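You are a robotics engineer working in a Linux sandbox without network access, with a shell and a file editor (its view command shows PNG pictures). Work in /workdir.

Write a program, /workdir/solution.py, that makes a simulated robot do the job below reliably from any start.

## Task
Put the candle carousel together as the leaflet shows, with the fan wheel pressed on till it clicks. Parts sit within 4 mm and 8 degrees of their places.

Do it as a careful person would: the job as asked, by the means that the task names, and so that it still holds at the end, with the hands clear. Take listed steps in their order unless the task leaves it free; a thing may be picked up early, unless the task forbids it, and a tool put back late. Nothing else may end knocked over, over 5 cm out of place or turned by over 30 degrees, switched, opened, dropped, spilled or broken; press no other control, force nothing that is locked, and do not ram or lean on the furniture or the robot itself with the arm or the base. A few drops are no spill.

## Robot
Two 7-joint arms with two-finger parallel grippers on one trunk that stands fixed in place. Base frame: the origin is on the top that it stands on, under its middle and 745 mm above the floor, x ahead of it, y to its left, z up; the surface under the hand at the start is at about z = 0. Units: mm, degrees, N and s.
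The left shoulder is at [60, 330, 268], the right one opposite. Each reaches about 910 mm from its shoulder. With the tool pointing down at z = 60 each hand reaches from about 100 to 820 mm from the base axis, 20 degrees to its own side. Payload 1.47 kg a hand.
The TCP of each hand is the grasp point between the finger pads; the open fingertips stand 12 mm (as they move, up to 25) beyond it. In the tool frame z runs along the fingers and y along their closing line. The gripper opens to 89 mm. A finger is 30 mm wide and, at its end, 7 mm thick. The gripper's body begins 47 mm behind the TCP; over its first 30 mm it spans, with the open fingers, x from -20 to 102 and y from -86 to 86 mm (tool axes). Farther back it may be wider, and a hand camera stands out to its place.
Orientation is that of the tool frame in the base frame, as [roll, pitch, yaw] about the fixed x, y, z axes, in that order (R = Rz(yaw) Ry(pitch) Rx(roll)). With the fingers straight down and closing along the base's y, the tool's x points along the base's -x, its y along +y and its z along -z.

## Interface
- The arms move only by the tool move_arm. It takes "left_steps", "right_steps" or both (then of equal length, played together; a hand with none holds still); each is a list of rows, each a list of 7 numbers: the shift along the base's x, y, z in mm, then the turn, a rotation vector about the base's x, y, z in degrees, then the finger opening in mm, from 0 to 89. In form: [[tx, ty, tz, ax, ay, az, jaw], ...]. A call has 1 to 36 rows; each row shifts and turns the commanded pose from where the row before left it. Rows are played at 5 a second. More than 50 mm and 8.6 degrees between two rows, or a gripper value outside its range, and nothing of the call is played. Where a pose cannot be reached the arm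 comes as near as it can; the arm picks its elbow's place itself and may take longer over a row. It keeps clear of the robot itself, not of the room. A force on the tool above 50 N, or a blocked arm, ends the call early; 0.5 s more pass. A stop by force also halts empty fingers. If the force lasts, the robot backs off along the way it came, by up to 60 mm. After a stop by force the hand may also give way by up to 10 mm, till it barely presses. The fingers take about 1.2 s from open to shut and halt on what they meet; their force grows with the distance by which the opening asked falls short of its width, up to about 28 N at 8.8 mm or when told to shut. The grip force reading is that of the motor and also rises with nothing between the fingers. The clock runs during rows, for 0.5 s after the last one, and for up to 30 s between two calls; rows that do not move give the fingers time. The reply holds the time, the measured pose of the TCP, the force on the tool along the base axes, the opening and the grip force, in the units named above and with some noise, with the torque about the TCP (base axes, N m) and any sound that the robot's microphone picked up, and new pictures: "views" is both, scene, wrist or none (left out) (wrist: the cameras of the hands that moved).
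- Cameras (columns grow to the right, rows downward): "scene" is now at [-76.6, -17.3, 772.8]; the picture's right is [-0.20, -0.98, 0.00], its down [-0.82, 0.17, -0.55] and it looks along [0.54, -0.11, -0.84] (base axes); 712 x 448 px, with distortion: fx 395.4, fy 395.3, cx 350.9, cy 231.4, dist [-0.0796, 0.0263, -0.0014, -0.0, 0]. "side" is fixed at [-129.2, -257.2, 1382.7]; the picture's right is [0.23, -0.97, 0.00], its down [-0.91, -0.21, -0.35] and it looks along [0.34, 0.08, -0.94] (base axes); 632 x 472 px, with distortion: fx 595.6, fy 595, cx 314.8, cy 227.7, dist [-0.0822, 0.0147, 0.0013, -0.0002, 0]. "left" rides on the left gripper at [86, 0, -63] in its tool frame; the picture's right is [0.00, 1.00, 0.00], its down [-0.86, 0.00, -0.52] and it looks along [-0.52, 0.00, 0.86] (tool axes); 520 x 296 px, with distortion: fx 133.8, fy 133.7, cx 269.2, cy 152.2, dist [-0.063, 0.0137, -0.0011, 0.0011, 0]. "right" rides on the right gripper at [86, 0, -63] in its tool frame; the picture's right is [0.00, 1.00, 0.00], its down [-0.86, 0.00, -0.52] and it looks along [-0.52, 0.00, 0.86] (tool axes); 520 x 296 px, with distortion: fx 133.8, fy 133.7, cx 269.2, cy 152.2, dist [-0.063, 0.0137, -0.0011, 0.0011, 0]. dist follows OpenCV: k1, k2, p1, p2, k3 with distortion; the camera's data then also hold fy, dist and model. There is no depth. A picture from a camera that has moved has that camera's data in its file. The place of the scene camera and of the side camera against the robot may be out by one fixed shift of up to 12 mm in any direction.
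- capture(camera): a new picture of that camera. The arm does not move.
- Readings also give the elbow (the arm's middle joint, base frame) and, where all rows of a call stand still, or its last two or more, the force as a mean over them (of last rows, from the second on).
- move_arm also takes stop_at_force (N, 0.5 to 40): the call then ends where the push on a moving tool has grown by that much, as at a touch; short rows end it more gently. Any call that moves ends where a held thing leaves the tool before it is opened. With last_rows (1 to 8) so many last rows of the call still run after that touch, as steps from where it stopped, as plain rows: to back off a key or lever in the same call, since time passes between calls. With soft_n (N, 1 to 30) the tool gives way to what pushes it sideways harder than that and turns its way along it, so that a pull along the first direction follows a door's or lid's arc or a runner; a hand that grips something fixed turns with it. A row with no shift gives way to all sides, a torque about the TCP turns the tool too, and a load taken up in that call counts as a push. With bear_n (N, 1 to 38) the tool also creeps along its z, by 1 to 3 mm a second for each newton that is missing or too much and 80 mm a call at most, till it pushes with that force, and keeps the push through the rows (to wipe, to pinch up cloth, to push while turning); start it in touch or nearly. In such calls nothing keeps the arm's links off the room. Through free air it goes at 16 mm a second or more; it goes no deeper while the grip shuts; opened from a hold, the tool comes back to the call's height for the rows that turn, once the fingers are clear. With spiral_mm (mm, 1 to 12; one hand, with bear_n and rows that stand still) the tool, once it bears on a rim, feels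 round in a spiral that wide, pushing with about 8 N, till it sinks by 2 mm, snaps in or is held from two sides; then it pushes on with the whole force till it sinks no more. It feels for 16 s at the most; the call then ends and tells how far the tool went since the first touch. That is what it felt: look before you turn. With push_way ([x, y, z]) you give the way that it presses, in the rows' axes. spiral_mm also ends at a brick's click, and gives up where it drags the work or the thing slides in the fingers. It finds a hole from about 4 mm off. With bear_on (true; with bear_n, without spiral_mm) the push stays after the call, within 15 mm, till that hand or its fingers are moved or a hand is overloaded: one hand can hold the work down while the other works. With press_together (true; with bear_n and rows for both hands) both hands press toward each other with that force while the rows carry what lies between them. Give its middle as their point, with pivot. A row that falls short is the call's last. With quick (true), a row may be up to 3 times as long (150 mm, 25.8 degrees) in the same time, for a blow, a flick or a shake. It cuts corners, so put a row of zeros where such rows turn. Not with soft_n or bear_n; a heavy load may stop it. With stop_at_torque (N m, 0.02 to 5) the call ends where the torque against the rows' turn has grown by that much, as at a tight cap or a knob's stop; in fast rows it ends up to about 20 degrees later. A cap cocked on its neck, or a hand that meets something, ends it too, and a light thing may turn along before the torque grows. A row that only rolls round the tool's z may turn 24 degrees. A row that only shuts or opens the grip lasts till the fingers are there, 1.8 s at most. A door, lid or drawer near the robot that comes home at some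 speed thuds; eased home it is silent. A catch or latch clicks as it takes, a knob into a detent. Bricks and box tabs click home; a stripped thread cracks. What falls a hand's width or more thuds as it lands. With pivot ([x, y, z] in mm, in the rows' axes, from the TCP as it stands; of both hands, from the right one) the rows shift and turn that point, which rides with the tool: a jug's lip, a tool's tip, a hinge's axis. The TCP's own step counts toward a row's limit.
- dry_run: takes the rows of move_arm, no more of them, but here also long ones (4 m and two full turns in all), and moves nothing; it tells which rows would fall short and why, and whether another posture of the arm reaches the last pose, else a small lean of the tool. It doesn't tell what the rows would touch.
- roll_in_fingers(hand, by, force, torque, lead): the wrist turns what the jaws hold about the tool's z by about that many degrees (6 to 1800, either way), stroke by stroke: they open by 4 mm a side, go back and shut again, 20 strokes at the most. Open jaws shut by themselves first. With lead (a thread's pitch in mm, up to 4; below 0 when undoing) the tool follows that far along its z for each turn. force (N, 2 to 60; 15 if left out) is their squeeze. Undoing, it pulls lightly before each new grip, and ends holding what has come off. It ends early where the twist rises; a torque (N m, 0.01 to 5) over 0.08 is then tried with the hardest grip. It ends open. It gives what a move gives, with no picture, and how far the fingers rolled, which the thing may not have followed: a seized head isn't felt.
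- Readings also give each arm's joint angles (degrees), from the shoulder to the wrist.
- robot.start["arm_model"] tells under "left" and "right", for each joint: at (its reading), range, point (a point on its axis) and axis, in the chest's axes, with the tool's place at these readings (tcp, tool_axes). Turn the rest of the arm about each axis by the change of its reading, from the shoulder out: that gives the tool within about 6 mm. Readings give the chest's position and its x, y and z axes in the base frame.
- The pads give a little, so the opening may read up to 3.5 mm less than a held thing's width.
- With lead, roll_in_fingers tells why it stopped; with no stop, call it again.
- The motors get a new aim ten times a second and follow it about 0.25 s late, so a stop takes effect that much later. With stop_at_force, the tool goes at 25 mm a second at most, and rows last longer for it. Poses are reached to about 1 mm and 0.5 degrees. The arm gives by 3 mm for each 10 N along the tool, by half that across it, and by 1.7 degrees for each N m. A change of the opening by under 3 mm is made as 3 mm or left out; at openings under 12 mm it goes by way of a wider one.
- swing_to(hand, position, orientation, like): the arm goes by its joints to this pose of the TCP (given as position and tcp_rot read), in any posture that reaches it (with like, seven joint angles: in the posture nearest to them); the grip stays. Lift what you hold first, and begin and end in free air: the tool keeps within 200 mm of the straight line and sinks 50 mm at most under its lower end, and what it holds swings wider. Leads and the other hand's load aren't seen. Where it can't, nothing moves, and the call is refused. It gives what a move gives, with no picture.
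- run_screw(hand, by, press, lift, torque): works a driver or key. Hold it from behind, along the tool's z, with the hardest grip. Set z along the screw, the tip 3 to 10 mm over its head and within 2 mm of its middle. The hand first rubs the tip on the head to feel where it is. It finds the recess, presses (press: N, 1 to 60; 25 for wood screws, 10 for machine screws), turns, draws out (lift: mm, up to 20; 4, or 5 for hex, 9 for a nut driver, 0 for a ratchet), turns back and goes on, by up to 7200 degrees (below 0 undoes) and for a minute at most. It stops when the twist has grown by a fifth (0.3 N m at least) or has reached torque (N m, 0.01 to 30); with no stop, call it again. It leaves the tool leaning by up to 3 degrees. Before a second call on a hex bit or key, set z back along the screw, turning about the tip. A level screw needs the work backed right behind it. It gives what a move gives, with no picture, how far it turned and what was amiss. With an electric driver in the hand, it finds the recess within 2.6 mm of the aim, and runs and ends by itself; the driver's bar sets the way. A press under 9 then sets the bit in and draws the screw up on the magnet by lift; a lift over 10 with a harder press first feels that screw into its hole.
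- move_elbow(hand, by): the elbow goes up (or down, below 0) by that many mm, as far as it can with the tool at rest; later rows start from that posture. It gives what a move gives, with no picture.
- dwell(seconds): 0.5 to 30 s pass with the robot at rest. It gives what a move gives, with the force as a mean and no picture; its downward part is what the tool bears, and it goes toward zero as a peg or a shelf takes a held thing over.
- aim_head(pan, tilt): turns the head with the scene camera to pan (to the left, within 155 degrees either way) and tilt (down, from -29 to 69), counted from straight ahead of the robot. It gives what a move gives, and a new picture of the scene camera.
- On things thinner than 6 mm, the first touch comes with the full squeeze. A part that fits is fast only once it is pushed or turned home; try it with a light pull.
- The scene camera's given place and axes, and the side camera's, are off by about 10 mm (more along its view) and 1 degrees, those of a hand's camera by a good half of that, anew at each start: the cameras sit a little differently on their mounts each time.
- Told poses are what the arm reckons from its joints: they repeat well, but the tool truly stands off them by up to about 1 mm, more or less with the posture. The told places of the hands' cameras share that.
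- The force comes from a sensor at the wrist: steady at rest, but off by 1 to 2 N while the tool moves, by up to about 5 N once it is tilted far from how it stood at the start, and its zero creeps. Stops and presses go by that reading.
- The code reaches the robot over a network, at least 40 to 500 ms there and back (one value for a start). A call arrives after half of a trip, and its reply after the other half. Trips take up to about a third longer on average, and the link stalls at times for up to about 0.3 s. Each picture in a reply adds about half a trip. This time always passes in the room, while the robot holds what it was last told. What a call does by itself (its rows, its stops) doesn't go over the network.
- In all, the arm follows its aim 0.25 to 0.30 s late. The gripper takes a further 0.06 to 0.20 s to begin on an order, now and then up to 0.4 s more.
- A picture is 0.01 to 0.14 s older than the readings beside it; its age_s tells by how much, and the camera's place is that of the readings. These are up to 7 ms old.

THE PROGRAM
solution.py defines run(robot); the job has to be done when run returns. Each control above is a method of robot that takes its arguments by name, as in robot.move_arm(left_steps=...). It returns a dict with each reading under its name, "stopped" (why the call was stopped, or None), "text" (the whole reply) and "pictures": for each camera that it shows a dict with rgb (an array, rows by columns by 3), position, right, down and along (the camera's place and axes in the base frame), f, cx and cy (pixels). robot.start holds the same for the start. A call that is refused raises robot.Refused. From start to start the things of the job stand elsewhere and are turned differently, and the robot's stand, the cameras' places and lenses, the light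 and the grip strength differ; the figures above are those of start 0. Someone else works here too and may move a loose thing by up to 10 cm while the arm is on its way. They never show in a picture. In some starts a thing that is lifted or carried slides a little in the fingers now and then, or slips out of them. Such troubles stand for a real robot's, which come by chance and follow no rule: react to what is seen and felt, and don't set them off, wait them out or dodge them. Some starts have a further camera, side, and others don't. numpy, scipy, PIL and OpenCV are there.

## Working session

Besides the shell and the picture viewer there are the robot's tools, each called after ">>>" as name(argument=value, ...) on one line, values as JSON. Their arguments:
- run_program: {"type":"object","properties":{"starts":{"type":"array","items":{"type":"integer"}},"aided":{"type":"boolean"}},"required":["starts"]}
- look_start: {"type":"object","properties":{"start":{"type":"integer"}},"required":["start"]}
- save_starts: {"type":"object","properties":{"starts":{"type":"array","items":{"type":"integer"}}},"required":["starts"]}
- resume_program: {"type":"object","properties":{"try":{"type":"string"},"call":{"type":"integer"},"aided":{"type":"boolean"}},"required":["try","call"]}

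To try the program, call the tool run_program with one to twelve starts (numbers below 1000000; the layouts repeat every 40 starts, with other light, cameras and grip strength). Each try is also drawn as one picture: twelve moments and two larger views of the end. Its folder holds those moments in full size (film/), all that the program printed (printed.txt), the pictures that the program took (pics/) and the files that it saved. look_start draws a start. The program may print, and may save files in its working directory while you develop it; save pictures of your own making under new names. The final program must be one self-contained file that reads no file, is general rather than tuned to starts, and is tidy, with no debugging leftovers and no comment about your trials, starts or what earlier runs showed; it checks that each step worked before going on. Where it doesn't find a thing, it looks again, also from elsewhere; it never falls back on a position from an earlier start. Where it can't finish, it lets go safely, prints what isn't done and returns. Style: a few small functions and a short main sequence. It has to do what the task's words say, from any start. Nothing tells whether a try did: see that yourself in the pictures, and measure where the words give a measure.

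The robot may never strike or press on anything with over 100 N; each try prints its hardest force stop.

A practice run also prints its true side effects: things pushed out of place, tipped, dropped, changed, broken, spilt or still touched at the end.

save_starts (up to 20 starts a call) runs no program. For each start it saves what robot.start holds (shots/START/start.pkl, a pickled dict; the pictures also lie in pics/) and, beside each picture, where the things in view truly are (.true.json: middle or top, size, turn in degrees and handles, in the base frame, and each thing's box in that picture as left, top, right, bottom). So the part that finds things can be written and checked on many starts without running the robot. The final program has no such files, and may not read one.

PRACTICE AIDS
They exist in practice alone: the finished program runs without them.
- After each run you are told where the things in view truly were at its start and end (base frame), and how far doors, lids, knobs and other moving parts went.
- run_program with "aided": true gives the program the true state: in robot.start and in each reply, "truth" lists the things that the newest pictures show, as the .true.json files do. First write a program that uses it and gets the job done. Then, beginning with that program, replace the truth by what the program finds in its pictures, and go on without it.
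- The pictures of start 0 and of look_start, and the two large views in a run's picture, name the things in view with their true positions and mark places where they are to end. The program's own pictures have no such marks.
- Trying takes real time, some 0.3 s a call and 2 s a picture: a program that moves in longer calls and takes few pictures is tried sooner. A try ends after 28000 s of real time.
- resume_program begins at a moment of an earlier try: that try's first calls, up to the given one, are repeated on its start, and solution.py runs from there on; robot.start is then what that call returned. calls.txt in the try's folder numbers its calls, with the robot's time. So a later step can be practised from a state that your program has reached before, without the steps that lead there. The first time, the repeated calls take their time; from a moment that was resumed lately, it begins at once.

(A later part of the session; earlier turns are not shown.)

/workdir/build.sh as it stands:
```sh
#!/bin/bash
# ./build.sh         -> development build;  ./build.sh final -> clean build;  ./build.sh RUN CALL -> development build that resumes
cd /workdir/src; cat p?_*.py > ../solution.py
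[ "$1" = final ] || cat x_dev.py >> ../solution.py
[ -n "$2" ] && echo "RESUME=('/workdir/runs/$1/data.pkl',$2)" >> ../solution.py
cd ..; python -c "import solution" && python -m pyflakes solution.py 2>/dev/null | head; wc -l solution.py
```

```bash
cd /workdir; export OMP_NUM_THREADS=1; grep -E "load|hold|stopped" runs/054_start264/trace.txt; ./build.sh
```

```text
 337    8       hold R w14.7 [ -0.5  -1.3   0.3  25.6  -1.6 144.5] 
 339   10     load candle 4.40 [-0.4 -0.5  4.4]
1976 solution.py
```

>>> run_program(starts=[264,268,269,270,271,272,273,274,275,276,277,278])

```text
start 264: the program ran to its end; ended at 1673 s after 893 calls; force stops 0; side effects: none; picture: runs/055_start264/film.png
truly, at the start (base frame, mm): carousel base middle [300.0, -97.0, 9.0], turned -90.0 degrees; red turntable middle [420.0, 80.0, 87.0], turned -90.0 degrees; wooden fir middle [224.0, 281.0, 31.0], turned 100.0 degrees; wooden snowman middle [188.0, 115.0, 28.0], turned 54.0 degrees; wooden bell middle [207.0, 183.0, 25.0], turned 66.0 degrees; turned post middle [450.0, 175.0, 71.0], turned -90.0 degrees; red candle middle [318.0, 55.0, 41.0], turned -90.0 degrees; turned post middle [420.0, 230.0, 71.0], turned -90.0 degrees; red candle middle [318.0, 115.0, 41.0], turned -90.0 degrees; turned post middle [385.0, 175.0, 71.0], turned -90.0 degrees; red candle middle [318.0, 175.0, 41.0], turned -90.0 degrees; green crown piece middle [297.0, -303.0, 31.0], turned -30.0 degrees; fan vane middle [204.0, -553.0, 11.0], turned -1.0 degrees; fan vane middle [294.0, -452.0, 29.0], turned 90.0 degrees; fan vane middle [338.0, -452.0, 29.0], turned 90.0 degrees; fan vane middle [382.0, -452.0, 29.0], turned 90.0 degrees
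truly, at the end (base frame, mm): carousel base middle [300.0, -97.0, 9.0], turned -90.0 degrees; red turntable middle [301.0, -97.0, 84.0], turned -90.0 degrees; wooden fir middle [316.0, -124.0, 56.0], turned 4.0 degrees; wooden snowman middle [316.0, -70.0, 53.0], turned 43.0 degrees; wooden bell middle [270.0, -97.0, 49.0], turned -97.0 degrees; turned post middle [269.0, -152.0, 68.0], turned -138.0 degrees; red candle middle [342.0, -25.0, 41.0], turned -88.0 degrees; turned post middle [269.0, -42.0, 68.0], turned 14.0 degrees; red candle middle [342.0, -169.0, 41.0], turned -100.0 degrees; turned post middle [364.0, -97.0, 68.0], turned -137.0 degrees; red candle middle [217.0, -97.0, 41.0], turned 128.0 degrees; green crown piece middle [315.0, -97.0, 123.0], turned -90.0 degrees; fan vane middle [302.0, -29.0, 181.0], turned 89.0 degrees; fan vane middle [242.0, -131.0, 181.0], turned -150.0 degrees; fan vane middle [300.0, -165.0, 181.0], turned -90.0 degrees; fan vane middle [242.0, -63.0, 181.0], turned 150.0 degrees
The carousel is complete.
calls 893 pics 190 real 1139 cpu 153 built 19

start 268: the program ran to its end; ended at 1489 s after 786 calls; force stops 0; side effects: none; picture: runs/055_start268/film.png
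truly, at the start (base frame, mm): carousel base middle [297.0, -52.0, 9.0], turned -88.0 degrees; red turntable middle [385.0, 372.0, 76.0], turned 100.0 degrees; wooden fir middle [213.0, 208.0, 31.0], turned -137.0 degrees; wooden snowman middle [259.0, 156.0, 28.0], turned 112.0 degrees; wooden bell middle [255.0, 88.0, 25.0], turned -8.0 degrees; turned post middle [501.0, 236.0, 71.0], turned -92.0 degrees; red candle middle [365.0, 121.0, 41.0], turned -92.0 degrees; turned post middle [473.0, 292.0, 71.0], turned -92.0 degrees; red candle middle [367.0, 181.0, 41.0], turned -92.0 degrees; turned post middle [436.0, 239.0, 71.0], turned -92.0 degrees; red candle middle [369.0, 241.0, 41.0], turned -92.0 degrees; green crown piece middle [329.0, -246.0, 31.0], turned -30.0 degrees; fan vane middle [282.0, -395.0, 29.0], turned 90.0 degrees; fan vane middle [326.0, -395.0, 29.0], turned 90.0 degrees; fan vane middle [207.0, -404.0, 9.0], turned 106.0 degrees; fan vane middle [518.0, -440.0, 29.0], turned -80.0 degrees
truly, at the end (base frame, mm): carousel base middle [297.0, -52.0, 9.0], turned -88.0 degrees; red turntable middle [297.0, -52.0, 84.0], turned 33.0 degrees; wooden fir middle [314.0, -78.0, 56.0], turned -167.0 degrees; wooden snowman middle [312.0, -25.0, 53.0], turned -8.0 degrees; wooden bell middle [267.0, -53.0, 49.0], turned -34.0 degrees; turned post middle [361.0, -50.0, 68.0], turned -82.0 degrees; red candle middle [337.0, 21.0, 41.0], turned -99.0 degrees; turned post middle [263.0, 3.0, 68.0], turned -118.0 degrees; red candle middle [341.0, -123.0, 41.0], turned -97.0 degrees; turned post middle [267.0, -108.0, 68.0], turned 166.0 degrees; red candle middle [214.0, -54.0, 41.0], turned 137.0 degrees; green crown piece middle [290.0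, -40.0, 123.0], turned 32.0 degrees; fan vane middle [239.0, -87.0, 181.0], turned -149.0 degrees; fan vane middle [299.0, -120.0, 181.0], turned -89.0 degrees; fan vane middle [238.0, -19.0, 181.0], turned 151.0 degrees; fan vane middle [296.0, 16.0, 181.0], turned 91.0 degrees
The carousel is complete.
calls 786 pics 164 real 1001 cpu 112 built 19

start 269: the program ran to its end; ended at 1577 s after 840 calls; force stops 0; side effects: none; picture: runs/055_start269/film.png
truly, at the start (base frame, mm): carousel base middle [355.0, -59.0, 9.0], turned 90.0 degrees; red turntable middle [470.0, 130.0, 87.0], turned -90.0 degrees; wooden fir middle [211.0, 65.0, 10.0], turned -116.0 degrees; wooden snowman middle [316.0, 357.0, 28.0], turned 164.0 degrees; wooden bell middle [250.0, 306.0, 25.0], turned -30.0 degrees; turned post middle [500.0, 225.0, 71.0], turned -90.0 degrees; red candle middle [368.0, 105.0, 41.0], turned -90.0 degrees; turned post middle [470.0, 280.0, 71.0], turned -90.0 degrees; red candle middle [368.0, 165.0, 41.0], turned -90.0 degrees; turned post middle [435.0, 225.0, 71.0], turned -90.0 degrees; red candle middle [368.0, 225.0, 41.0], turned -90.0 degrees; green crown piece middle [347.0, -253.0, 31.0], turned -30.0 degrees; fan vane middle [245.0, -470.0, 9.0], turned 136.0 degrees; fan vane middle [203.0, -387.0, 9.0], turned 158.0 degrees; fan vane middle [388.0, -402.0, 29.0], turned 90.0 degrees; fan vane middle [478.0, -508.0, 9.0], turned -6.0 degrees
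truly, at the end (base frame, mm): carousel base middle [355.0, -59.0, 9.0], turned 90.0 degrees; red turntable middle [355.0, -60.0, 84.0], turned -150.0 degrees; wooden fir middle [386.0, -60.0, 56.0], turned -108.0 degrees; wooden snowman middle [340.0, -33.0, 53.0], turned -106.0 degrees; wooden bell middle [340.0, -86.0, 49.0], turned -145.0 degrees; turned post middle [388.0, -4.0, 68.0], turned -21.0 degrees; red candle middle [438.0, -60.0, 41.0], turned -168.0 degrees; turned post middle [291.0, -59.0, 68.0], turned 133.0 degrees; red candle middle [313.0, -131.0, 41.0], turned -154.0 degrees; turned post middle [387.0, -115.0, 68.0], turned 177.0 degrees; red candle middle [314.0, 13.0, 41.0], turned 26.0 degrees; green crown piece middle [341.0, -60.0, 123.0], turned 90.0 degrees; fan vane middle [355.0, 8.0, 181.0], turned 90.0 degrees; fan vane middle [296.0, -25.0, 181.0], turned 150.0 degrees; fan vane middle [296.0, -93.0, 181.0], turned -150.0 degrees; fan vane middle [414.0, -93.0, 181.0], turned -30.0 degrees
The carousel is complete.
calls 840 pics 173 real 1070 cpu 127 built 19

start 270: the program ran to its end; ended at 1984 s after 877 calls; force stops 0; side effects: none; picture: runs/055_start270/film.png
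truly, at the start (base frame, mm): carousel base middle [323.0, -57.0, 9.0], turned -90.0 degrees; red turntable middle [451.0, 125.0, 87.0], turned -94.0 degrees; wooden fir middle [249.0, 290.0, 31.0], turned -159.0 degrees; wooden snowman middle [340.0, 326.0, 28.0], turned 137.0 degrees; wooden bell middle [292.0, 352.0, 25.0], turned -85.0 degrees; turned post middle [488.0, 218.0, 71.0], turned -94.0 degrees; red candle middle [348.0, 107.0, 41.0], turned -94.0 degrees; turned post middle [462.0, 275.0, 71.0], turned -94.0 degrees; red candle middle [352.0, 167.0, 41.0], turned -94.0 degrees; turned post middle [423.0, 222.0, 71.0], turned -94.0 degrees; red candle middle [356.0, 227.0, 41.0], turned -94.0 degrees; green crown piece middle [251.0, -266.0, 31.0], turned -31.0 degrees; fan vane middle [203.0, -415.0, 29.0], turned 89.0 degrees; fan vane middle [247.0, -415.0, 29.0], turned 89.0 degrees; fan vane middle [291.0, -415.0, 29.0], turned 89.0 degrees; fan vane middle [150.0, -485.0, 9.0], turned 78.0 degrees
truly, at the end (base frame, mm): carousel base middle [323.0, -57.0, 9.0], turned -90.0 degrees; red turntable middle [324.0, -57.0, 84.0], turned -91.0 degrees; wooden fir middle [338.0, -84.0, 56.0], turned 147.0 degrees; wooden snowman middle [340.0, -31.0, 53.0], turned 130.0 degrees; wooden bell middle [293.0, -57.0, 49.0], turned 106.0 degrees; turned post middle [291.0, -112.0, 68.0], turned -146.0 degrees; red candle middle [365.0, 15.0, 41.0], turned -97.0 degrees; turned post middle [292.0, -1.0, 68.0], turned -42.0 degrees; red candle middle [365.0, -129.0, 41.0], turned -93.0 degrees; turned post middle [388.0, -57.0, 68.0], turned -149.0 degrees; red candle middle [240.0, -57.0, 41.0], turned 137.0 degrees; green crown piece middle [316.0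, -45.0, 123.0], turned 30.0 degrees; fan vane middle [382.0, -91.0, 181.0], turned -30.0 degrees; fan vane middle [264.0, -24.0, 181.0], turned 150.0 degrees; fan vane middle [265.0, -91.0, 181.0], turned -150.0 degrees; fan vane middle [382.0, -23.0, 181.0], turned 30.0 degrees
Trouble: the other hand cannot take the vane
The carousel is complete.
calls 877 pics 167 real 1237 cpu 129 built 19

start 271: the program ran to its end; ended at 1906 s after 907 calls; force stops 0; side effects: none; picture: runs/055_start271/film.png
truly, at the start (base frame, mm): carousel base middle [390.0, -54.0, 9.0], turned -84.0 degrees; red turntable middle [470.0, 130.0, 87.0], turned -90.0 degrees; wooden fir middle [278.0, 366.0, 10.0], turned 153.0 degrees; wooden snowman middle [236.0, 173.0, 28.0], turned -7.0 degrees; wooden bell middle [228.0, 294.0, 25.0], turned 97.0 degrees; turned post middle [500.0, 225.0, 71.0], turned -90.0 degrees; red candle middle [368.0, 105.0, 41.0], turned -90.0 degrees; turned post middle [470.0, 280.0, 71.0], turned -90.0 degrees; red candle middle [368.0, 165.0, 41.0], turned -90.0 degrees; turned post middle [435.0, 225.0, 71.0], turned -90.0 degrees; red candle middle [368.0, 225.0, 41.0], turned -90.0 degrees; green crown piece middle [347.0, -253.0, 31.0], turned -30.0 degrees; fan vane middle [300.0, -402.0, 29.0], turned 90.0 degrees; fan vane middle [387.0, -511.0, 9.0], turned -167.0 degrees; fan vane middle [388.0, -402.0, 29.0], turned 90.0 degrees; fan vane middle [241.0, -473.0, 6.0], turned -101.0 degrees
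truly, at the end (base frame, mm): carousel base middle [390.0, -54.0, 9.0], turned -84.0 degrees; red turntable middle [391.0, -54.0, 84.0], turned -83.0 degrees; wooden fir middle [409.0, -78.0, 56.0], turned 126.0 degrees; wooden snowman middle [403.0, -25.0, 53.0], turned 3.0 degrees; wooden bell middle [360.0, -58.0, 49.0], turned -62.0 degrees; turned post middle [364.0, -112.0, 68.0], turned -139.0 degrees; red candle middle [425.0, 22.0, 41.0], turned -97.0 degrees; turned post middle [353.0, -2.0, 68.0], turned 20.0 degrees; red candle middle [439.0, -121.0, 41.0], turned -85.0 degrees; turned post middle [454.0, -48.0, 68.0], turned -134.0 degrees; red candle middle [308.0, -61.0, 41.0], turned 148.0 degrees; green crown piece middle [383.0, -43.0, 123.0], turned 36.0 degrees; fan vane middle [397.0, -121.0, 181.0], turned -85.0 degrees; fan vane middle [446.0, -15.0, 181.0], turned 34.0 degrees; fan vane middle [335.0, -93.0, 181.0], turned -145.0 degrees; fan vane middle [452.0, -83.0, 181.0], turned -25.0 degrees
Trouble: there is no room to grip the vane
Trouble: the other hand cannot take the finial
The carousel is complete.
calls 907 pics 191 real 1253 cpu 189 built 19

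start 272: the program ran to its end; ended at 1811 s after 895 calls; force stops 0; side effects: none; picture: runs/055_start272/film.png
truly, at the start (base frame, mm): carousel base middle [345.0, -60.0, 9.0], turned -90.0 degrees; red turntable middle [461.0, 116.0, 87.0], turned -94.0 degrees; wooden fir middle [208.0, 173.0, 10.0], turned 91.0 degrees; wooden snowman middle [311.0, 372.0, 28.0], turned -149.0 degrees; wooden bell middle [223.0, 245.0, 25.0], turned -15.0 degrees; turned post middle [497.0, 209.0, 71.0], turned -94.0 degrees; red candle middle [358.0, 98.0, 41.0], turned -94.0 degrees; turned post middle [471.0, 266.0, 71.0], turned -94.0 degrees; red candle middle [362.0, 158.0, 41.0], turned -94.0 degrees; turned post middle [432.0, 213.0, 71.0], turned -94.0 degrees; red candle middle [366.0, 218.0, 41.0], turned -94.0 degrees; green crown piece middle [347.0, -253.0, 31.0], turned -30.0 degrees; fan vane middle [205.0, -451.0, 9.0], turned -103.0 degrees; fan vane middle [366.0, -528.0, 9.0], turned -98.0 degrees; fan vane middle [388.0, -402.0, 29.0], turned 90.0 degrees; fan vane middle [250.0, -484.0, 11.0], turned 112.0 degrees
truly, at the end (base frame, mm): carousel base middle [345.0, -60.0, 9.0], turned -90.0 degrees; red turntable middle [345.0, -60.0, 84.0], turned -90.0 degrees; wooden fir middle [361.0, -87.0, 56.0], turned -91.0 degrees; wooden snowman middle [361.0, -33.0, 53.0], turned -96.0 degrees; wooden bell middle [315.0, -61.0, 49.0], turned -128.0 degrees; turned post middle [313.0, -116.0, 68.0], turned -131.0 degrees; red candle middle [387.0, 12.0, 41.0], turned -102.0 degrees; turned post middle [313.0, -5.0, 68.0], turned 11.0 degrees; red candle middle [387.0, -133.0, 41.0], turned -100.0 degrees; turned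 post middle [409.0, -60.0, 68.0], turned -153.0 degrees; red candle middle [262.0, -60.0, 41.0], turned 135.0 degrees; green crown piece middle [360.0, -60.0, 123.0], turned -90.0 degrees; fan vane middle [286.0, -27.0, 181.0], turned 150.0 degrees; fan vane middle [404.0, -94.0, 181.0], turned -30.0 degrees; fan vane middle [287.0, -94.0, 181.0], turned -150.0 degrees; fan vane middle [346.0, 8.0, 181.0], turned 90.0 degrees
Trouble: the other hand cannot take the finial
The carousel is complete.
calls 895 pics 173 real 1239 cpu 175 built 19

start 273: the program ran to its end; ended at 1714 s after 872 calls; force stops 0; side effects: none; picture: runs/055_start273/film.png
truly, at the start (base frame, mm): carousel base middle [334.0, -113.0, 9.0], turned -93.0 degrees; red turntable middle [420.0, 80.0, 87.0], turned -90.0 degrees; wooden fir middle [150.0, -89.0, 31.0], turned 24.0 degrees; wooden snowman middle [491.0, 255.0, 28.0], turned -91.0 degrees; wooden bell middle [239.0, 292.0, 25.0], turned 123.0 degrees; turned post middle [450.0, 175.0, 71.0], turned -90.0 degrees; red candle middle [318.0, 55.0, 41.0], turned -90.0 degrees; turned post middle [420.0, 230.0, 71.0], turned -90.0 degrees; red candle middle [318.0, 115.0, 41.0], turned -90.0 degrees; turned post middle [385.0, 175.0, 71.0], turned -90.0 degrees; red candle middle [318.0, 175.0, 41.0], turned -90.0 degrees; green crown piece middle [261.0, -301.0, 31.0], turned -29.0 degrees; fan vane middle [284.0, -563.0, 9.0], turned -33.0 degrees; fan vane middle [253.0, -414.0, 19.0], turned 10.0 degrees; fan vane middle [582.0, -478.0, 9.0], turned -26.0 degrees; fan vane middle [462.0, -147.0, 11.0], turned 79.0 degrees
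truly, at the end (base frame, mm): carousel base middle [334.0, -113.0, 9.0], turned -93.0 degrees; red turntable middle [334.0, -113.0, 84.0], turned -90.0 degrees; wooden fir middle [349.0, -140.0, 56.0], turned 19.0 degrees; wooden snowman middle [350.0, -87.0, 53.0], turned -77.0 degrees; wooden bell middle [303.0, -113.0, 49.0], turned -45.0 degrees; turned post middle [298.0, -167.0, 68.0], turned -139.0 degrees; red candle middle [379.0, -43.0, 41.0], turned -103.0 degrees; turned post middle [305.0, -56.0, 68.0], turned 18.0 degrees; red candle middle [371.0, -187.0, 41.0], turned -83.0 degrees; turned post middle [398.0, -117.0, 68.0], turned -155.0 degrees; red candle middle [251.0, -109.0, 41.0], turned 140.0 degrees; green crown piece middle [328.0, -100.0, 123.0], turned 27.0 degrees; fan vane middle [277.0, -76.0, 181.0], turned 147.0 degrees; fan vane middle [391.0, -150.0, 181.0], turned -33.0 degrees; fan vane middle [338.0, -45.0, 181.0], turned 87.0 degrees; fan vane middle [274.0, -144.0, 181.0], turned -153.0 degrees
Trouble: the vane is upside down
Trouble: the other hand cannot take the vane
The carousel is complete.
calls 872 pics 173 real 1100 cpu 137 built 19

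start 274: the program ran to its end; ended at 1822 s after 846 calls; force stops 0; side effects: none; picture: runs/055_start274/film.png
truly, at the start (base frame, mm): carousel base middle [331.0, -54.0, 9.0], turned -92.0 degrees; red turntable middle [420.0, 130.0, 87.0], turned -90.0 degrees; wooden fir middle [522.0, 220.0, 31.0], turned 0.0 degrees; wooden snowman middle [204.0, 145.0, 28.0], turned -118.0 degrees; wooden bell middle [332.0, 370.0, 25.0], turned -51.0 degrees; turned post middle [450.0, 225.0, 71.0], turned -90.0 degrees; red candle middle [318.0, 105.0, 41.0], turned -90.0 degrees; turned post middle [420.0, 280.0, 71.0], turned -90.0 degrees; red candle middle [318.0, 165.0, 41.0], turned -90.0 degrees; turned post middle [385.0, 225.0, 71.0], turned -90.0 degrees; red candle middle [318.0, 225.0, 41.0], turned -90.0 degrees; green crown piece middle [257.0, -242.0, 31.0], turned -29.0 degrees; fan vane middle [181.0, -487.0, 11.0], turned 102.0 degrees; fan vane middle [258.0, -391.0, 29.0], turned 91.0 degrees; fan vane middle [345.0, -528.0, 9.0], turned -114.0 degrees; fan vane middle [345.0, -389.0, 29.0], turned 91.0 degrees
truly, at the end (base frame, mm): carousel base middle [332.0, -55.0, 9.0], turned -92.0 degrees; red turntable middle [332.0, -55.0, 84.0], turned -91.0 degrees; wooden fir middle [347.0, -82.0, 56.0], turned -112.0 degrees; wooden snowman middle [348.0, -28.0, 53.0], turned 60.0 degrees; wooden bell middle [301.0, -54.0, 49.0], turned 123.0 degrees; turned post middle [298.0, -109.0, 68.0], turned -141.0 degrees; red candle middle [376.0, 16.0, 41.0], turned -106.0 degrees; turned post middle [302.0, 2.0, 68.0], turned -36.0 degrees; red candle middle [371.0, -128.0, 41.0], turned -107.0 degrees; turned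 post middle [396.0, -57.0, 68.0], turned -143.0 degrees; red candle middle [248.0, -52.0, 41.0], turned 127.0 degrees; green crown piece middle [326.0, -42.0, 123.0], turned 28.0 degrees; fan vane middle [274.0, -20.0, 181.0], turned 149.0 degrees; fan vane middle [390.0, -90.0, 181.0], turned -32.0 degrees; fan vane middle [391.0, -22.0, 181.0], turned 29.0 degrees; fan vane middle [272.0, -87.0, 181.0], turned -152.0 degrees
Trouble: the vane is upside down
Trouble: the other hand cannot take the vane
Trouble: the vane is not where it was
The carousel is complete.
calls 846 pics 174 real 1205 cpu 144 built 19

start 275: the program ran to its end; ended at 1841 s after 967 calls; force stops 0; side effects: none; picture: runs/055_start275/film.png
truly, at the start (base frame, mm): carousel base middle [388.0, -70.0, 9.0], turned -91.0 degrees; red turntable middle [468.0, 128.0, 87.0], turned -91.0 degrees; wooden fir middle [226.0, 242.0, 31.0], turned -54.0 degrees; wooden snowman middle [372.0, 375.0, 11.0], turned -174.0 degrees; wooden bell middle [543.0, 315.0, 25.0], turned -122.0 degrees; turned post middle [500.0, 223.0, 71.0], turned -91.0 degrees; red candle middle [366.0, 105.0, 41.0], turned -91.0 degrees; turned post middle [471.0, 278.0, 71.0], turned -91.0 degrees; red candle middle [367.0, 165.0, 41.0], turned -91.0 degrees; turned post middle [435.0, 224.0, 71.0], turned -91.0 degrees; red candle middle [368.0, 225.0, 41.0], turned -91.0 degrees; green crown piece middle [347.0, -253.0, 31.0], turned -30.0 degrees; fan vane middle [205.0, -368.0, 9.0], turned -98.0 degrees; fan vane middle [344.0, -402.0, 29.0], turned 90.0 degrees; fan vane middle [383.0, -501.0, 9.0], turned -179.0 degrees; fan vane middle [592.0, -376.0, 9.0], turned 52.0 degrees
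truly, at the end (base frame, mm): carousel base middle [388.0, -70.0, 9.0], turned -91.0 degrees; red turntable middle [388.0, -70.0, 84.0], turned -88.0 degrees; wooden fir middle [405.0, -96.0, 56.0], turned -74.0 degrees; wooden snowman middle [403.0, -43.0, 53.0], turned 17.0 degrees; wooden bell middle [357.0, -71.0, 49.0], turned 37.0 degrees; turned post middle [356.0, -125.0, 68.0], turned -138.0 degrees; red candle middle [429.0, -142.0, 41.0], turned -93.0 degrees; turned post middle [357.0, -14.0, 68.0], turned -29.0 degrees; red candle middle [431.0, 2.0, 41.0], turned -99.0 degrees; turned post middle [452.0, -71.0, 68.0], turned -154.0 degrees; red candle middle [305.0, -69.0, 41.0], turned 140.0 degrees; green crown piece middle [381.0, -58.0, 123.0], turned 30.0 degrees; fan vane middle [329.0, -37.0, 181.0], turned 151.0 degrees; fan vane middle [330.0, -104.0, 181.0], turned -150.0 degrees; fan vane middle [388.0, -2.0, 181.0], turned 90.0 degrees; fan vane middle [446.0, -35.0, 181.0], turned 31.0 degrees
Trouble: the fingers missed the finial: they stood at 30 mm
Trouble: the fingers missed the vane: they stood at 24 mm
Trouble: no free way for the left hand
Trouble: no free way for the right hand
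The carousel is complete.
calls 967 pics 182 real 1264 cpu 190 built 19

start 276: the program ran to its end; ended at 1593 s after 810 calls; force stops 0; side effects: none; picture: runs/055_start276/film.png
truly, at the start (base frame, mm): carousel base middle [367.0, -66.0, 9.0], turned -92.0 degrees; red turntable middle [176.0, 111.0, 80.0], turned 69.0 degrees; wooden fir middle [512.0, 11.0, 31.0], turned -77.0 degrees; wooden snowman middle [503.0, 347.0, 28.0], turned 107.0 degrees; wooden bell middle [349.0, 327.0, 25.0], turned -125.0 degrees; turned post middle [481.0, 234.0, 71.0], turned -88.0 degrees; red candle middle [354.0, 109.0, 41.0], turned -88.0 degrees; turned post middle [449.0, 288.0, 71.0], turned -88.0 degrees; red candle middle [351.0, 169.0, 41.0], turned -88.0 degrees; turned post middle [416.0, 232.0, 71.0], turned -88.0 degrees; red candle middle [349.0, 229.0, 41.0], turned -88.0 degrees; green crown piece middle [347.0, -253.0, 31.0], turned -30.0 degrees; fan vane middle [300.0, -402.0, 29.0], turned 90.0 degrees; fan vane middle [344.0, -402.0, 29.0], turned 90.0 degrees; fan vane middle [334.0, -524.0, 9.0], turned -143.0 degrees; fan vane middle [616.0, -381.0, 9.0], turned -47.0 degrees
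truly, at the end (base frame, mm): carousel base middle [367.0, -66.0, 9.0], turned -92.0 degrees; red turntable middle [368.0, -66.0, 84.0], turned 29.0 degrees; wooden fir middle [383.0, -93.0, 56.0], turned -12.0 degrees; wooden snowman middle [383.0, -39.0, 53.0], turned 116.0 degrees; wooden bell middle [337.0, -65.0, 49.0], turned 8.0 degrees; turned post middle [333.0, -120.0, 68.0], turned -154.0 degrees; red candle middle [406.0, -140.0, 41.0], turned -94.0 degrees; turned post middle [338.0, -9.0, 68.0], turned -21.0 degrees; red candle middle [412.0, 4.0, 41.0], turned -110.0 degrees; turned post middle [432.0, -68.0, 68.0], turned -148.0 degrees; red candle middle [284.0, -62.0, 41.0], turned 134.0 degrees; green crown piece middle [361.0, -54.0, 123.0], turned 28.0 degrees; fan vane middle [365.0, -134.0, 181.0], turned -92.0 degrees; fan vane middle [308.0, -98.0, 181.0], turned -152.0 degrees; fan vane middle [427.0, -34.0, 181.0], turned 28.0 degrees; fan vane middle [310.0, -30.0, 181.0], turned 149.0 degrees
The carousel is complete.
calls 810 pics 168 real 1065 cpu 131 built 19

start 277: the program ran to its end; ended at 1870 s after 853 calls; force stops 0; side effects: none; picture: runs/055_start277/film.png
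truly, at the start (base frame, mm): carousel base middle [314.0, -67.0, 9.0], turned -90.0 degrees; red turntable middle [326.0, 400.0, 80.0], turned 10.0 degrees; wooden fir middle [553.0, 254.0, 31.0], turned 160.0 degrees; wooden snowman middle [206.0, 121.0, 28.0], turned -172.0 degrees; wooden bell middle [487.0, 357.0, 25.0], turned -20.0 degrees; turned post middle [500.0, 225.0, 71.0], turned -90.0 degrees; red candle middle [368.0, 105.0, 41.0], turned -90.0 degrees; turned post middle [470.0, 280.0, 71.0], turned -90.0 degrees; red candle middle [368.0, 165.0, 41.0], turned -90.0 degrees; turned post middle [435.0, 225.0, 71.0], turned -90.0 degrees; red candle middle [368.0, 225.0, 41.0], turned -90.0 degrees; green crown piece middle [347.0, -253.0, 31.0], turned -30.0 degrees; fan vane middle [257.0, -501.0, 9.0], turned 153.0 degrees; fan vane middle [344.0, -402.0, 29.0], turned 90.0 degrees; fan vane middle [388.0, -402.0, 29.0], turned 90.0 degrees; fan vane middle [192.0, -398.0, 9.0], turned 138.0 degrees
truly, at the end (base frame, mm): carousel base middle [314.0, -67.0, 9.0], turned -90.0 degrees; red turntable middle [314.0, -67.0, 84.0], turned -89.0 degrees; wooden fir middle [330.0, -93.0, 56.0], turned 124.0 degrees; wooden snowman middle [329.0, -40.0, 53.0], turned -170.0 degrees; wooden bell middle [283.0, -67.0, 49.0], turned 169.0 degrees; turned post middle [282.0, -122.0, 68.0], turned -149.0 degrees; red candle middle [356.0, 5.0, 41.0], turned -107.0 degrees; turned post middle [282.0, -12.0, 68.0], turned -34.0 degrees; red candle middle [356.0, -139.0, 41.0], turned -105.0 degrees; turned post middle [378.0, -68.0, 68.0], turned -143.0 degrees; red candle middle [231.0, -67.0, 41.0], turned 135.0 degrees; green crown piece middle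 [328.0, -67.0, 123.0], turned -90.0 degrees; fan vane middle [316.0, 1.0, 181.0], turned 89.0 degrees; fan vane middle [255.0, -100.0, 181.0], turned -151.0 degrees; fan vane middle [314.0, -135.0, 181.0], turned -90.0 degrees; fan vane middle [256.0, -32.0, 181.0], turned 149.0 degrees
Trouble: no free way for the left hand
The carousel is complete.
calls 853 pics 170 real 1183 cpu 137 built 19

start 278: the program ran to its end; ended at 2011 s after 1059 calls; force stops 0; side effects: none; picture: runs/055_start278/film.png
truly, at the start (base frame, mm): carousel base middle [363.0, -58.0, 9.0], turned -84.0 degrees; red turntable middle [470.0, 130.0, 87.0], turned -90.0 degrees; wooden fir middle [278.0, 329.0, 31.0], turned 92.0 degrees; wooden snowman middle [252.0, 106.0, 28.0], turned -159.0 degrees; wooden bell middle [201.0, 52.0, 25.0], turned -152.0 degrees; turned post middle [500.0, 225.0, 71.0], turned -90.0 degrees; red candle middle [368.0, 105.0, 41.0], turned -90.0 degrees; turned post middle [470.0, 280.0, 71.0], turned -90.0 degrees; red candle middle [368.0, 165.0, 41.0], turned -90.0 degrees; turned post middle [435.0, 225.0, 71.0], turned -90.0 degrees; red candle middle [368.0, 225.0, 41.0], turned -90.0 degrees; green crown piece middle [347.0, -253.0, 31.0], turned -30.0 degrees; fan vane middle [300.0, -402.0, 29.0], turned 90.0 degrees; fan vane middle [457.0, -387.0, 17.0], turned -16.0 degrees; fan vane middle [193.0, -451.0, 9.0], turned -129.0 degrees; fan vane middle [368.0, -524.0, 9.0], turned -140.0 degrees
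truly, at the end (base frame, mm): carousel base middle [363.0, -58.0, 9.0], turned -84.0 degrees; red turntable middle [363.0, -58.0, 84.0], turned -83.0 degrees; wooden fir middle [382.0, -83.0, 56.0], turned -18.0 degrees; wooden snowman middle [375.0, -30.0, 53.0], turned -67.0 degrees; wooden bell middle [333.0, -62.0, 49.0], turned 119.0 degrees; turned post middle [337.0, -116.0, 68.0], turned -144.0 degrees; red candle middle [397.0, 18.0, 41.0], turned -92.0 degrees; turned post middle [325.0, -6.0, 68.0], turned 16.0 degrees; red candle middle [412.0, -125.0, 41.0], turned -92.0 degrees; turned post middle [426.0, -51.0, 68.0], turned -137.0 degrees; red candle middle [280.0, -66.0, 41.0], turned 142.0 degrees; green crown piece middle [355.0, -47.0, 123.0], turned 36.0 degrees; fan vane middle [307.0, -98.0, 181.0], turned -145.0 degrees; fan vane middle [418.0, -18.0, 181.0], turned 37.0 degrees; fan vane middle [301.0, -30.0, 181.0], turned 156.0 degrees; fan vane middle [425.0, -85.0, 181.0], turned -24.0 degrees
Trouble: the other hand cannot take the vane
Trouble: the vane slipped out
Trouble: there is no place for the hands to meet
Trouble: there is no place for the hands to meet
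Trouble: there is no place for the hands to meet
Trouble: the vane slipped out
The carousel is complete.
calls 1059 pics 201 real 1338 cpu 206 built 19
```

```bash
cd /workdir && cp -r src v/src_055 && ls v | head -50 && grep -h " load " runs/055_*/trace.txt | head -20; grep -l leant runs/055_*/trace.txt; wc -l src/*.py; cat build.sh
```

```text
a.txt
b.txt
cal.pkl
col.pkl
elb.npy
f_bell_201_2.pkl
f_candle_209_2.pkl
f_crown_201_1.pkl
f_post_201_1.pkl
f_post_209_1.pkl
f_post_209_3.pkl
f_wheel_204_1.pkl
l000_tt_r.png
l001_tt_r.png
l002_tt_r.png
l003_tt_r.png
l004_tt_r.png
l005_tt_r.png
l006_tt_r.png
l007_wh_r.png
l008_v1_l.png
l009_v1_r.png
l010_v3_l.png
l011_v3_r.png
l012_v4_l.png
l013_v4_r.png
m.png
m2.png
o1.txt
o2.txt
p.png
prof
rows.pkl
s1.log
s1.pkl
s2.pkl
src_017
src_021
src_025
src_026
src_029
src_030
src_035
src_036pre
src_037
src_041
src_043
src_045
src_046
src_055
  86  265     load turntable 0.90 [0.1 0.4 0.9]
 117  299     load fir 0.50 [0.1 0.  0.5]
 165  352     load snowman 0.30 [-0.2  0.1  0.3]
 270  472     load bell 0.60 [0.1 0.  0.6]
 300  501     load post 0.20 [0.2 0.  0.2]
 329  530     load post 0.50 [-0.1 -0.3  0.5]
 360  561     load post 0.20 [ 0.  -0.1  0.2]
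 393  593     load crown 0.60 [-0.1  0.1  0.6]
 430  633     load candle 0.20 [0.1 0.  0.2]
 465  661     load candle 0.40 [0.2 0.  0.4]
 500  690     load candle 0.30 [ 0.3 -0.1  0.3]
 539  726     load wheel 0.10 [ 0.  -0.1  0.1]
 588  778     load vane 0.20 [0.2 0.1 0.2]
 619  811     load vane 0.10 [-0.1 -0.1  0.1]
 654  846     load vane 0.60 [ 0.  -0.1  0.6]
 689  891     load vane 0.30 [ 0.1 -0.1  0.3]
 753  968     load vane 0.30 [0.1 0.  0.3]
 806 1039     load vane -0.40 [ 0.   0.  -0.4]
 867 1115     load finial 0.60 [0.2 0.1 0.6]
  86  225     load turntable 1.10 [-0.1 -0.2  1.1]
runs/055_start275/trace.txt
   132 src/p0_geometry.py
   191 src/p1_shapes.py
   315 src/p2_vision.py
   191 src/p3_arm.py
   211 src/p4_cell.py
   212 src/p5_grips.py
   254 src/p6_look.py
   362 src/p7_work.py
    29 src/x_collect.py
   108 src/x_dev.py
    21 src/x_ins.py
    67 src/x_phys.py
    62 src/x_phys2.py
    35 src/x_self.py
    18 src/x_self2.py
    17 src/x_swing.py
  2225 total
#!/bin/bash
# ./build.sh         -> development build;  ./build.sh final -> clean build;  ./build.sh RUN CALL -> development build that resumes
cd /workdir/src; cat p?_*.py > ../solution.py
[ "$1" = final ] || cat x_dev.py >> ../solution.py
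[ -n "$2" ] && echo "RESUME=('/workdir/runs/$1/data.pkl',$2)" >> ../solution.py
cd ..; python -c "import solution" && python -m pyflakes solution.py 2>/dev/null | head; wc -l solution.py
```

```bash
cd /workdir; ls runs | tail -30
```

```text
046_start254
046_start255
046_start256
046_start257
046_start258
046_start259
046_start260
046_start261
046_start262
053_start257
053_start259
053_start263
053_start264
053_start265
053_start266
053_start267
053_start574
054_start264
055_start264
055_start268
055_start269
055_start270
055_start271
055_start272
055_start273
055_start274
055_start275
055_start276
055_start277
055_start278
```

```bash
cd /workdir && grep -h " load " runs/055_*/trace.txt | awk '{print $4, $5}' | sort -k2 -n | awk '{a[$1]=a[$1]" "$2} END{for(k in a) print k, a[k]}' | cut -c1-400; grep -n -B6 -A6 leant runs/055_start275/trace.txt | cut -c1-220; cat runs/055_start275/printed.txt | tail -20
```

```text
crown  -0.10 0.10 0.30 0.40 0.40 0.50 0.50 0.50 0.50 0.60 0.60 0.90
finial  -0.10 0.00 0.00 0.10 0.10 0.10 0.20 0.20 0.20 0.20 0.40 0.40 0.50 0.60 0.60
bell  -0.10 0.00 0.10 0.10 0.10 0.20 0.20 0.30 0.40 0.50 0.60 0.90
snowman  -0.30 -0.10 0.10 0.20 0.20 0.20 0.20 0.30 0.30 0.30 0.40 0.50
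fir  -0.30 -0.10 0.00 0.10 0.20 0.20 0.20 0.20 0.30 0.40 0.50 0.80
vane  -0.40 -0.20 -0.10 -0.10 -0.10 -0.10 -0.10 -0.10 -0.10 0.00 0.00 0.00 0.00 0.00 0.00 0.00 0.10 0.10 0.10 0.10 0.10 0.10 0.10 0.10 0.10 0.10 0.10 0.10 0.10 0.10 0.20 0.20 0.20 0.20 0.20 0.20 0.20 0.20 0.20 0.20 0.20 0.20 0.20 0.20 0.30 0.30 0.30 0.30 0.30 0.30 0.30 0.30 0.30 0.30 0.30 0.30 0.30 0.30 0.30 0.30 0.40 0.40 0.40 0.40 0.40 0.40 0.40 0.40 0.50 0.50 0.50 0.50 0.50 0.50 0.50 0.60 0.60 
wheel  0.10 0.10 0.20 0.30 0.30 0.30 0.50 0.60 0.60 0.60 0.60 1.20
turntable  0.60 0.60 0.80 0.80 0.90 0.90 0.90 0.90 1.00 1.00 1.10 1.10
candle  -0.60 -0.20 -0.20 -0.20 -0.10 0.00 0.00 0.00 0.00 0.00 0.00 0.10 0.10 0.10 0.10 0.10 0.20 0.20 0.20 0.20 0.20 0.20 0.20 0.20 0.20 0.30 0.30 0.30 0.30 0.40 0.40 0.40 0.40 0.50 0.50 0.50 0.60
post  -0.40 -0.20 -0.10 -0.10 -0.10 0.00 0.00 0.10 0.10 0.10 0.10 0.10 0.10 0.10 0.20 0.20 0.20 0.20 0.30 0.30 0.30 0.30 0.30 0.30 0.30 0.30 0.30 0.40 0.40 0.40 0.40 0.50 0.50 0.50 0.50 0.50
604- 631  821     take L vane[ 431.  -340.2   96.9  -54.6  -49.5  -47.5] s0.81 cost 2.2 w10 tip[22.   0.  13.8] z[ 0.  0. -1.] lean 68
605- 637  827       picture 124 L [ 465.5 -280.7  144.3 -125.5   49.6  132. ] 
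606- 638  828       picture 125 R [ 457.5 -381.3  183.9 -139.6  -24.1   -7.8] 
607- 638  829       hold R w1.6 [ 0.3  0.5  1.2 -0.1  0.5 -0. ] 
608- 638  829       measure_held R -> 
609- 638  829       fit take [-0.   0.4  0.2 -1.3  0.2 -0.1] 0.31
610: 640  831       the left forearm leant on something, up to 15 N
611- 640  831       SHORT L [ 3.8 -0.7  6.8 -0.4 -0.3  0.3] [43.2 53.1  4.4 74.1 85.2 54.4 92.3]
612: 641  833       the left forearm leant on something, up to 14 N
613- 641  833       SHORT L [-3.9  0.7 -7.4  0.3  0.3 -0.1] [39.9 48.6  4.2 81.2 84.5 57.3 90.1]
614- 641  833       !! take the fingers missed the vane: they stood at 24 mm
615- 641  833     !! hand_over the fingers missed the vane: they stood at 24 mm
616- 641  833   !! mount the fingers missed the vane: they stood at 24 mm
617- 641  833 mount vane
618- 641  833   hover R vane
Trouble: the fingers missed the finial: they stood at 30 mm
Trouble: the fingers missed the vane: they stood at 24 mm
Trouble: no free way for the left hand
Trouble: no free way for the right hand
The carousel is complete.
calls 967 pics 182 real 1264 cpu 190 built 19
```

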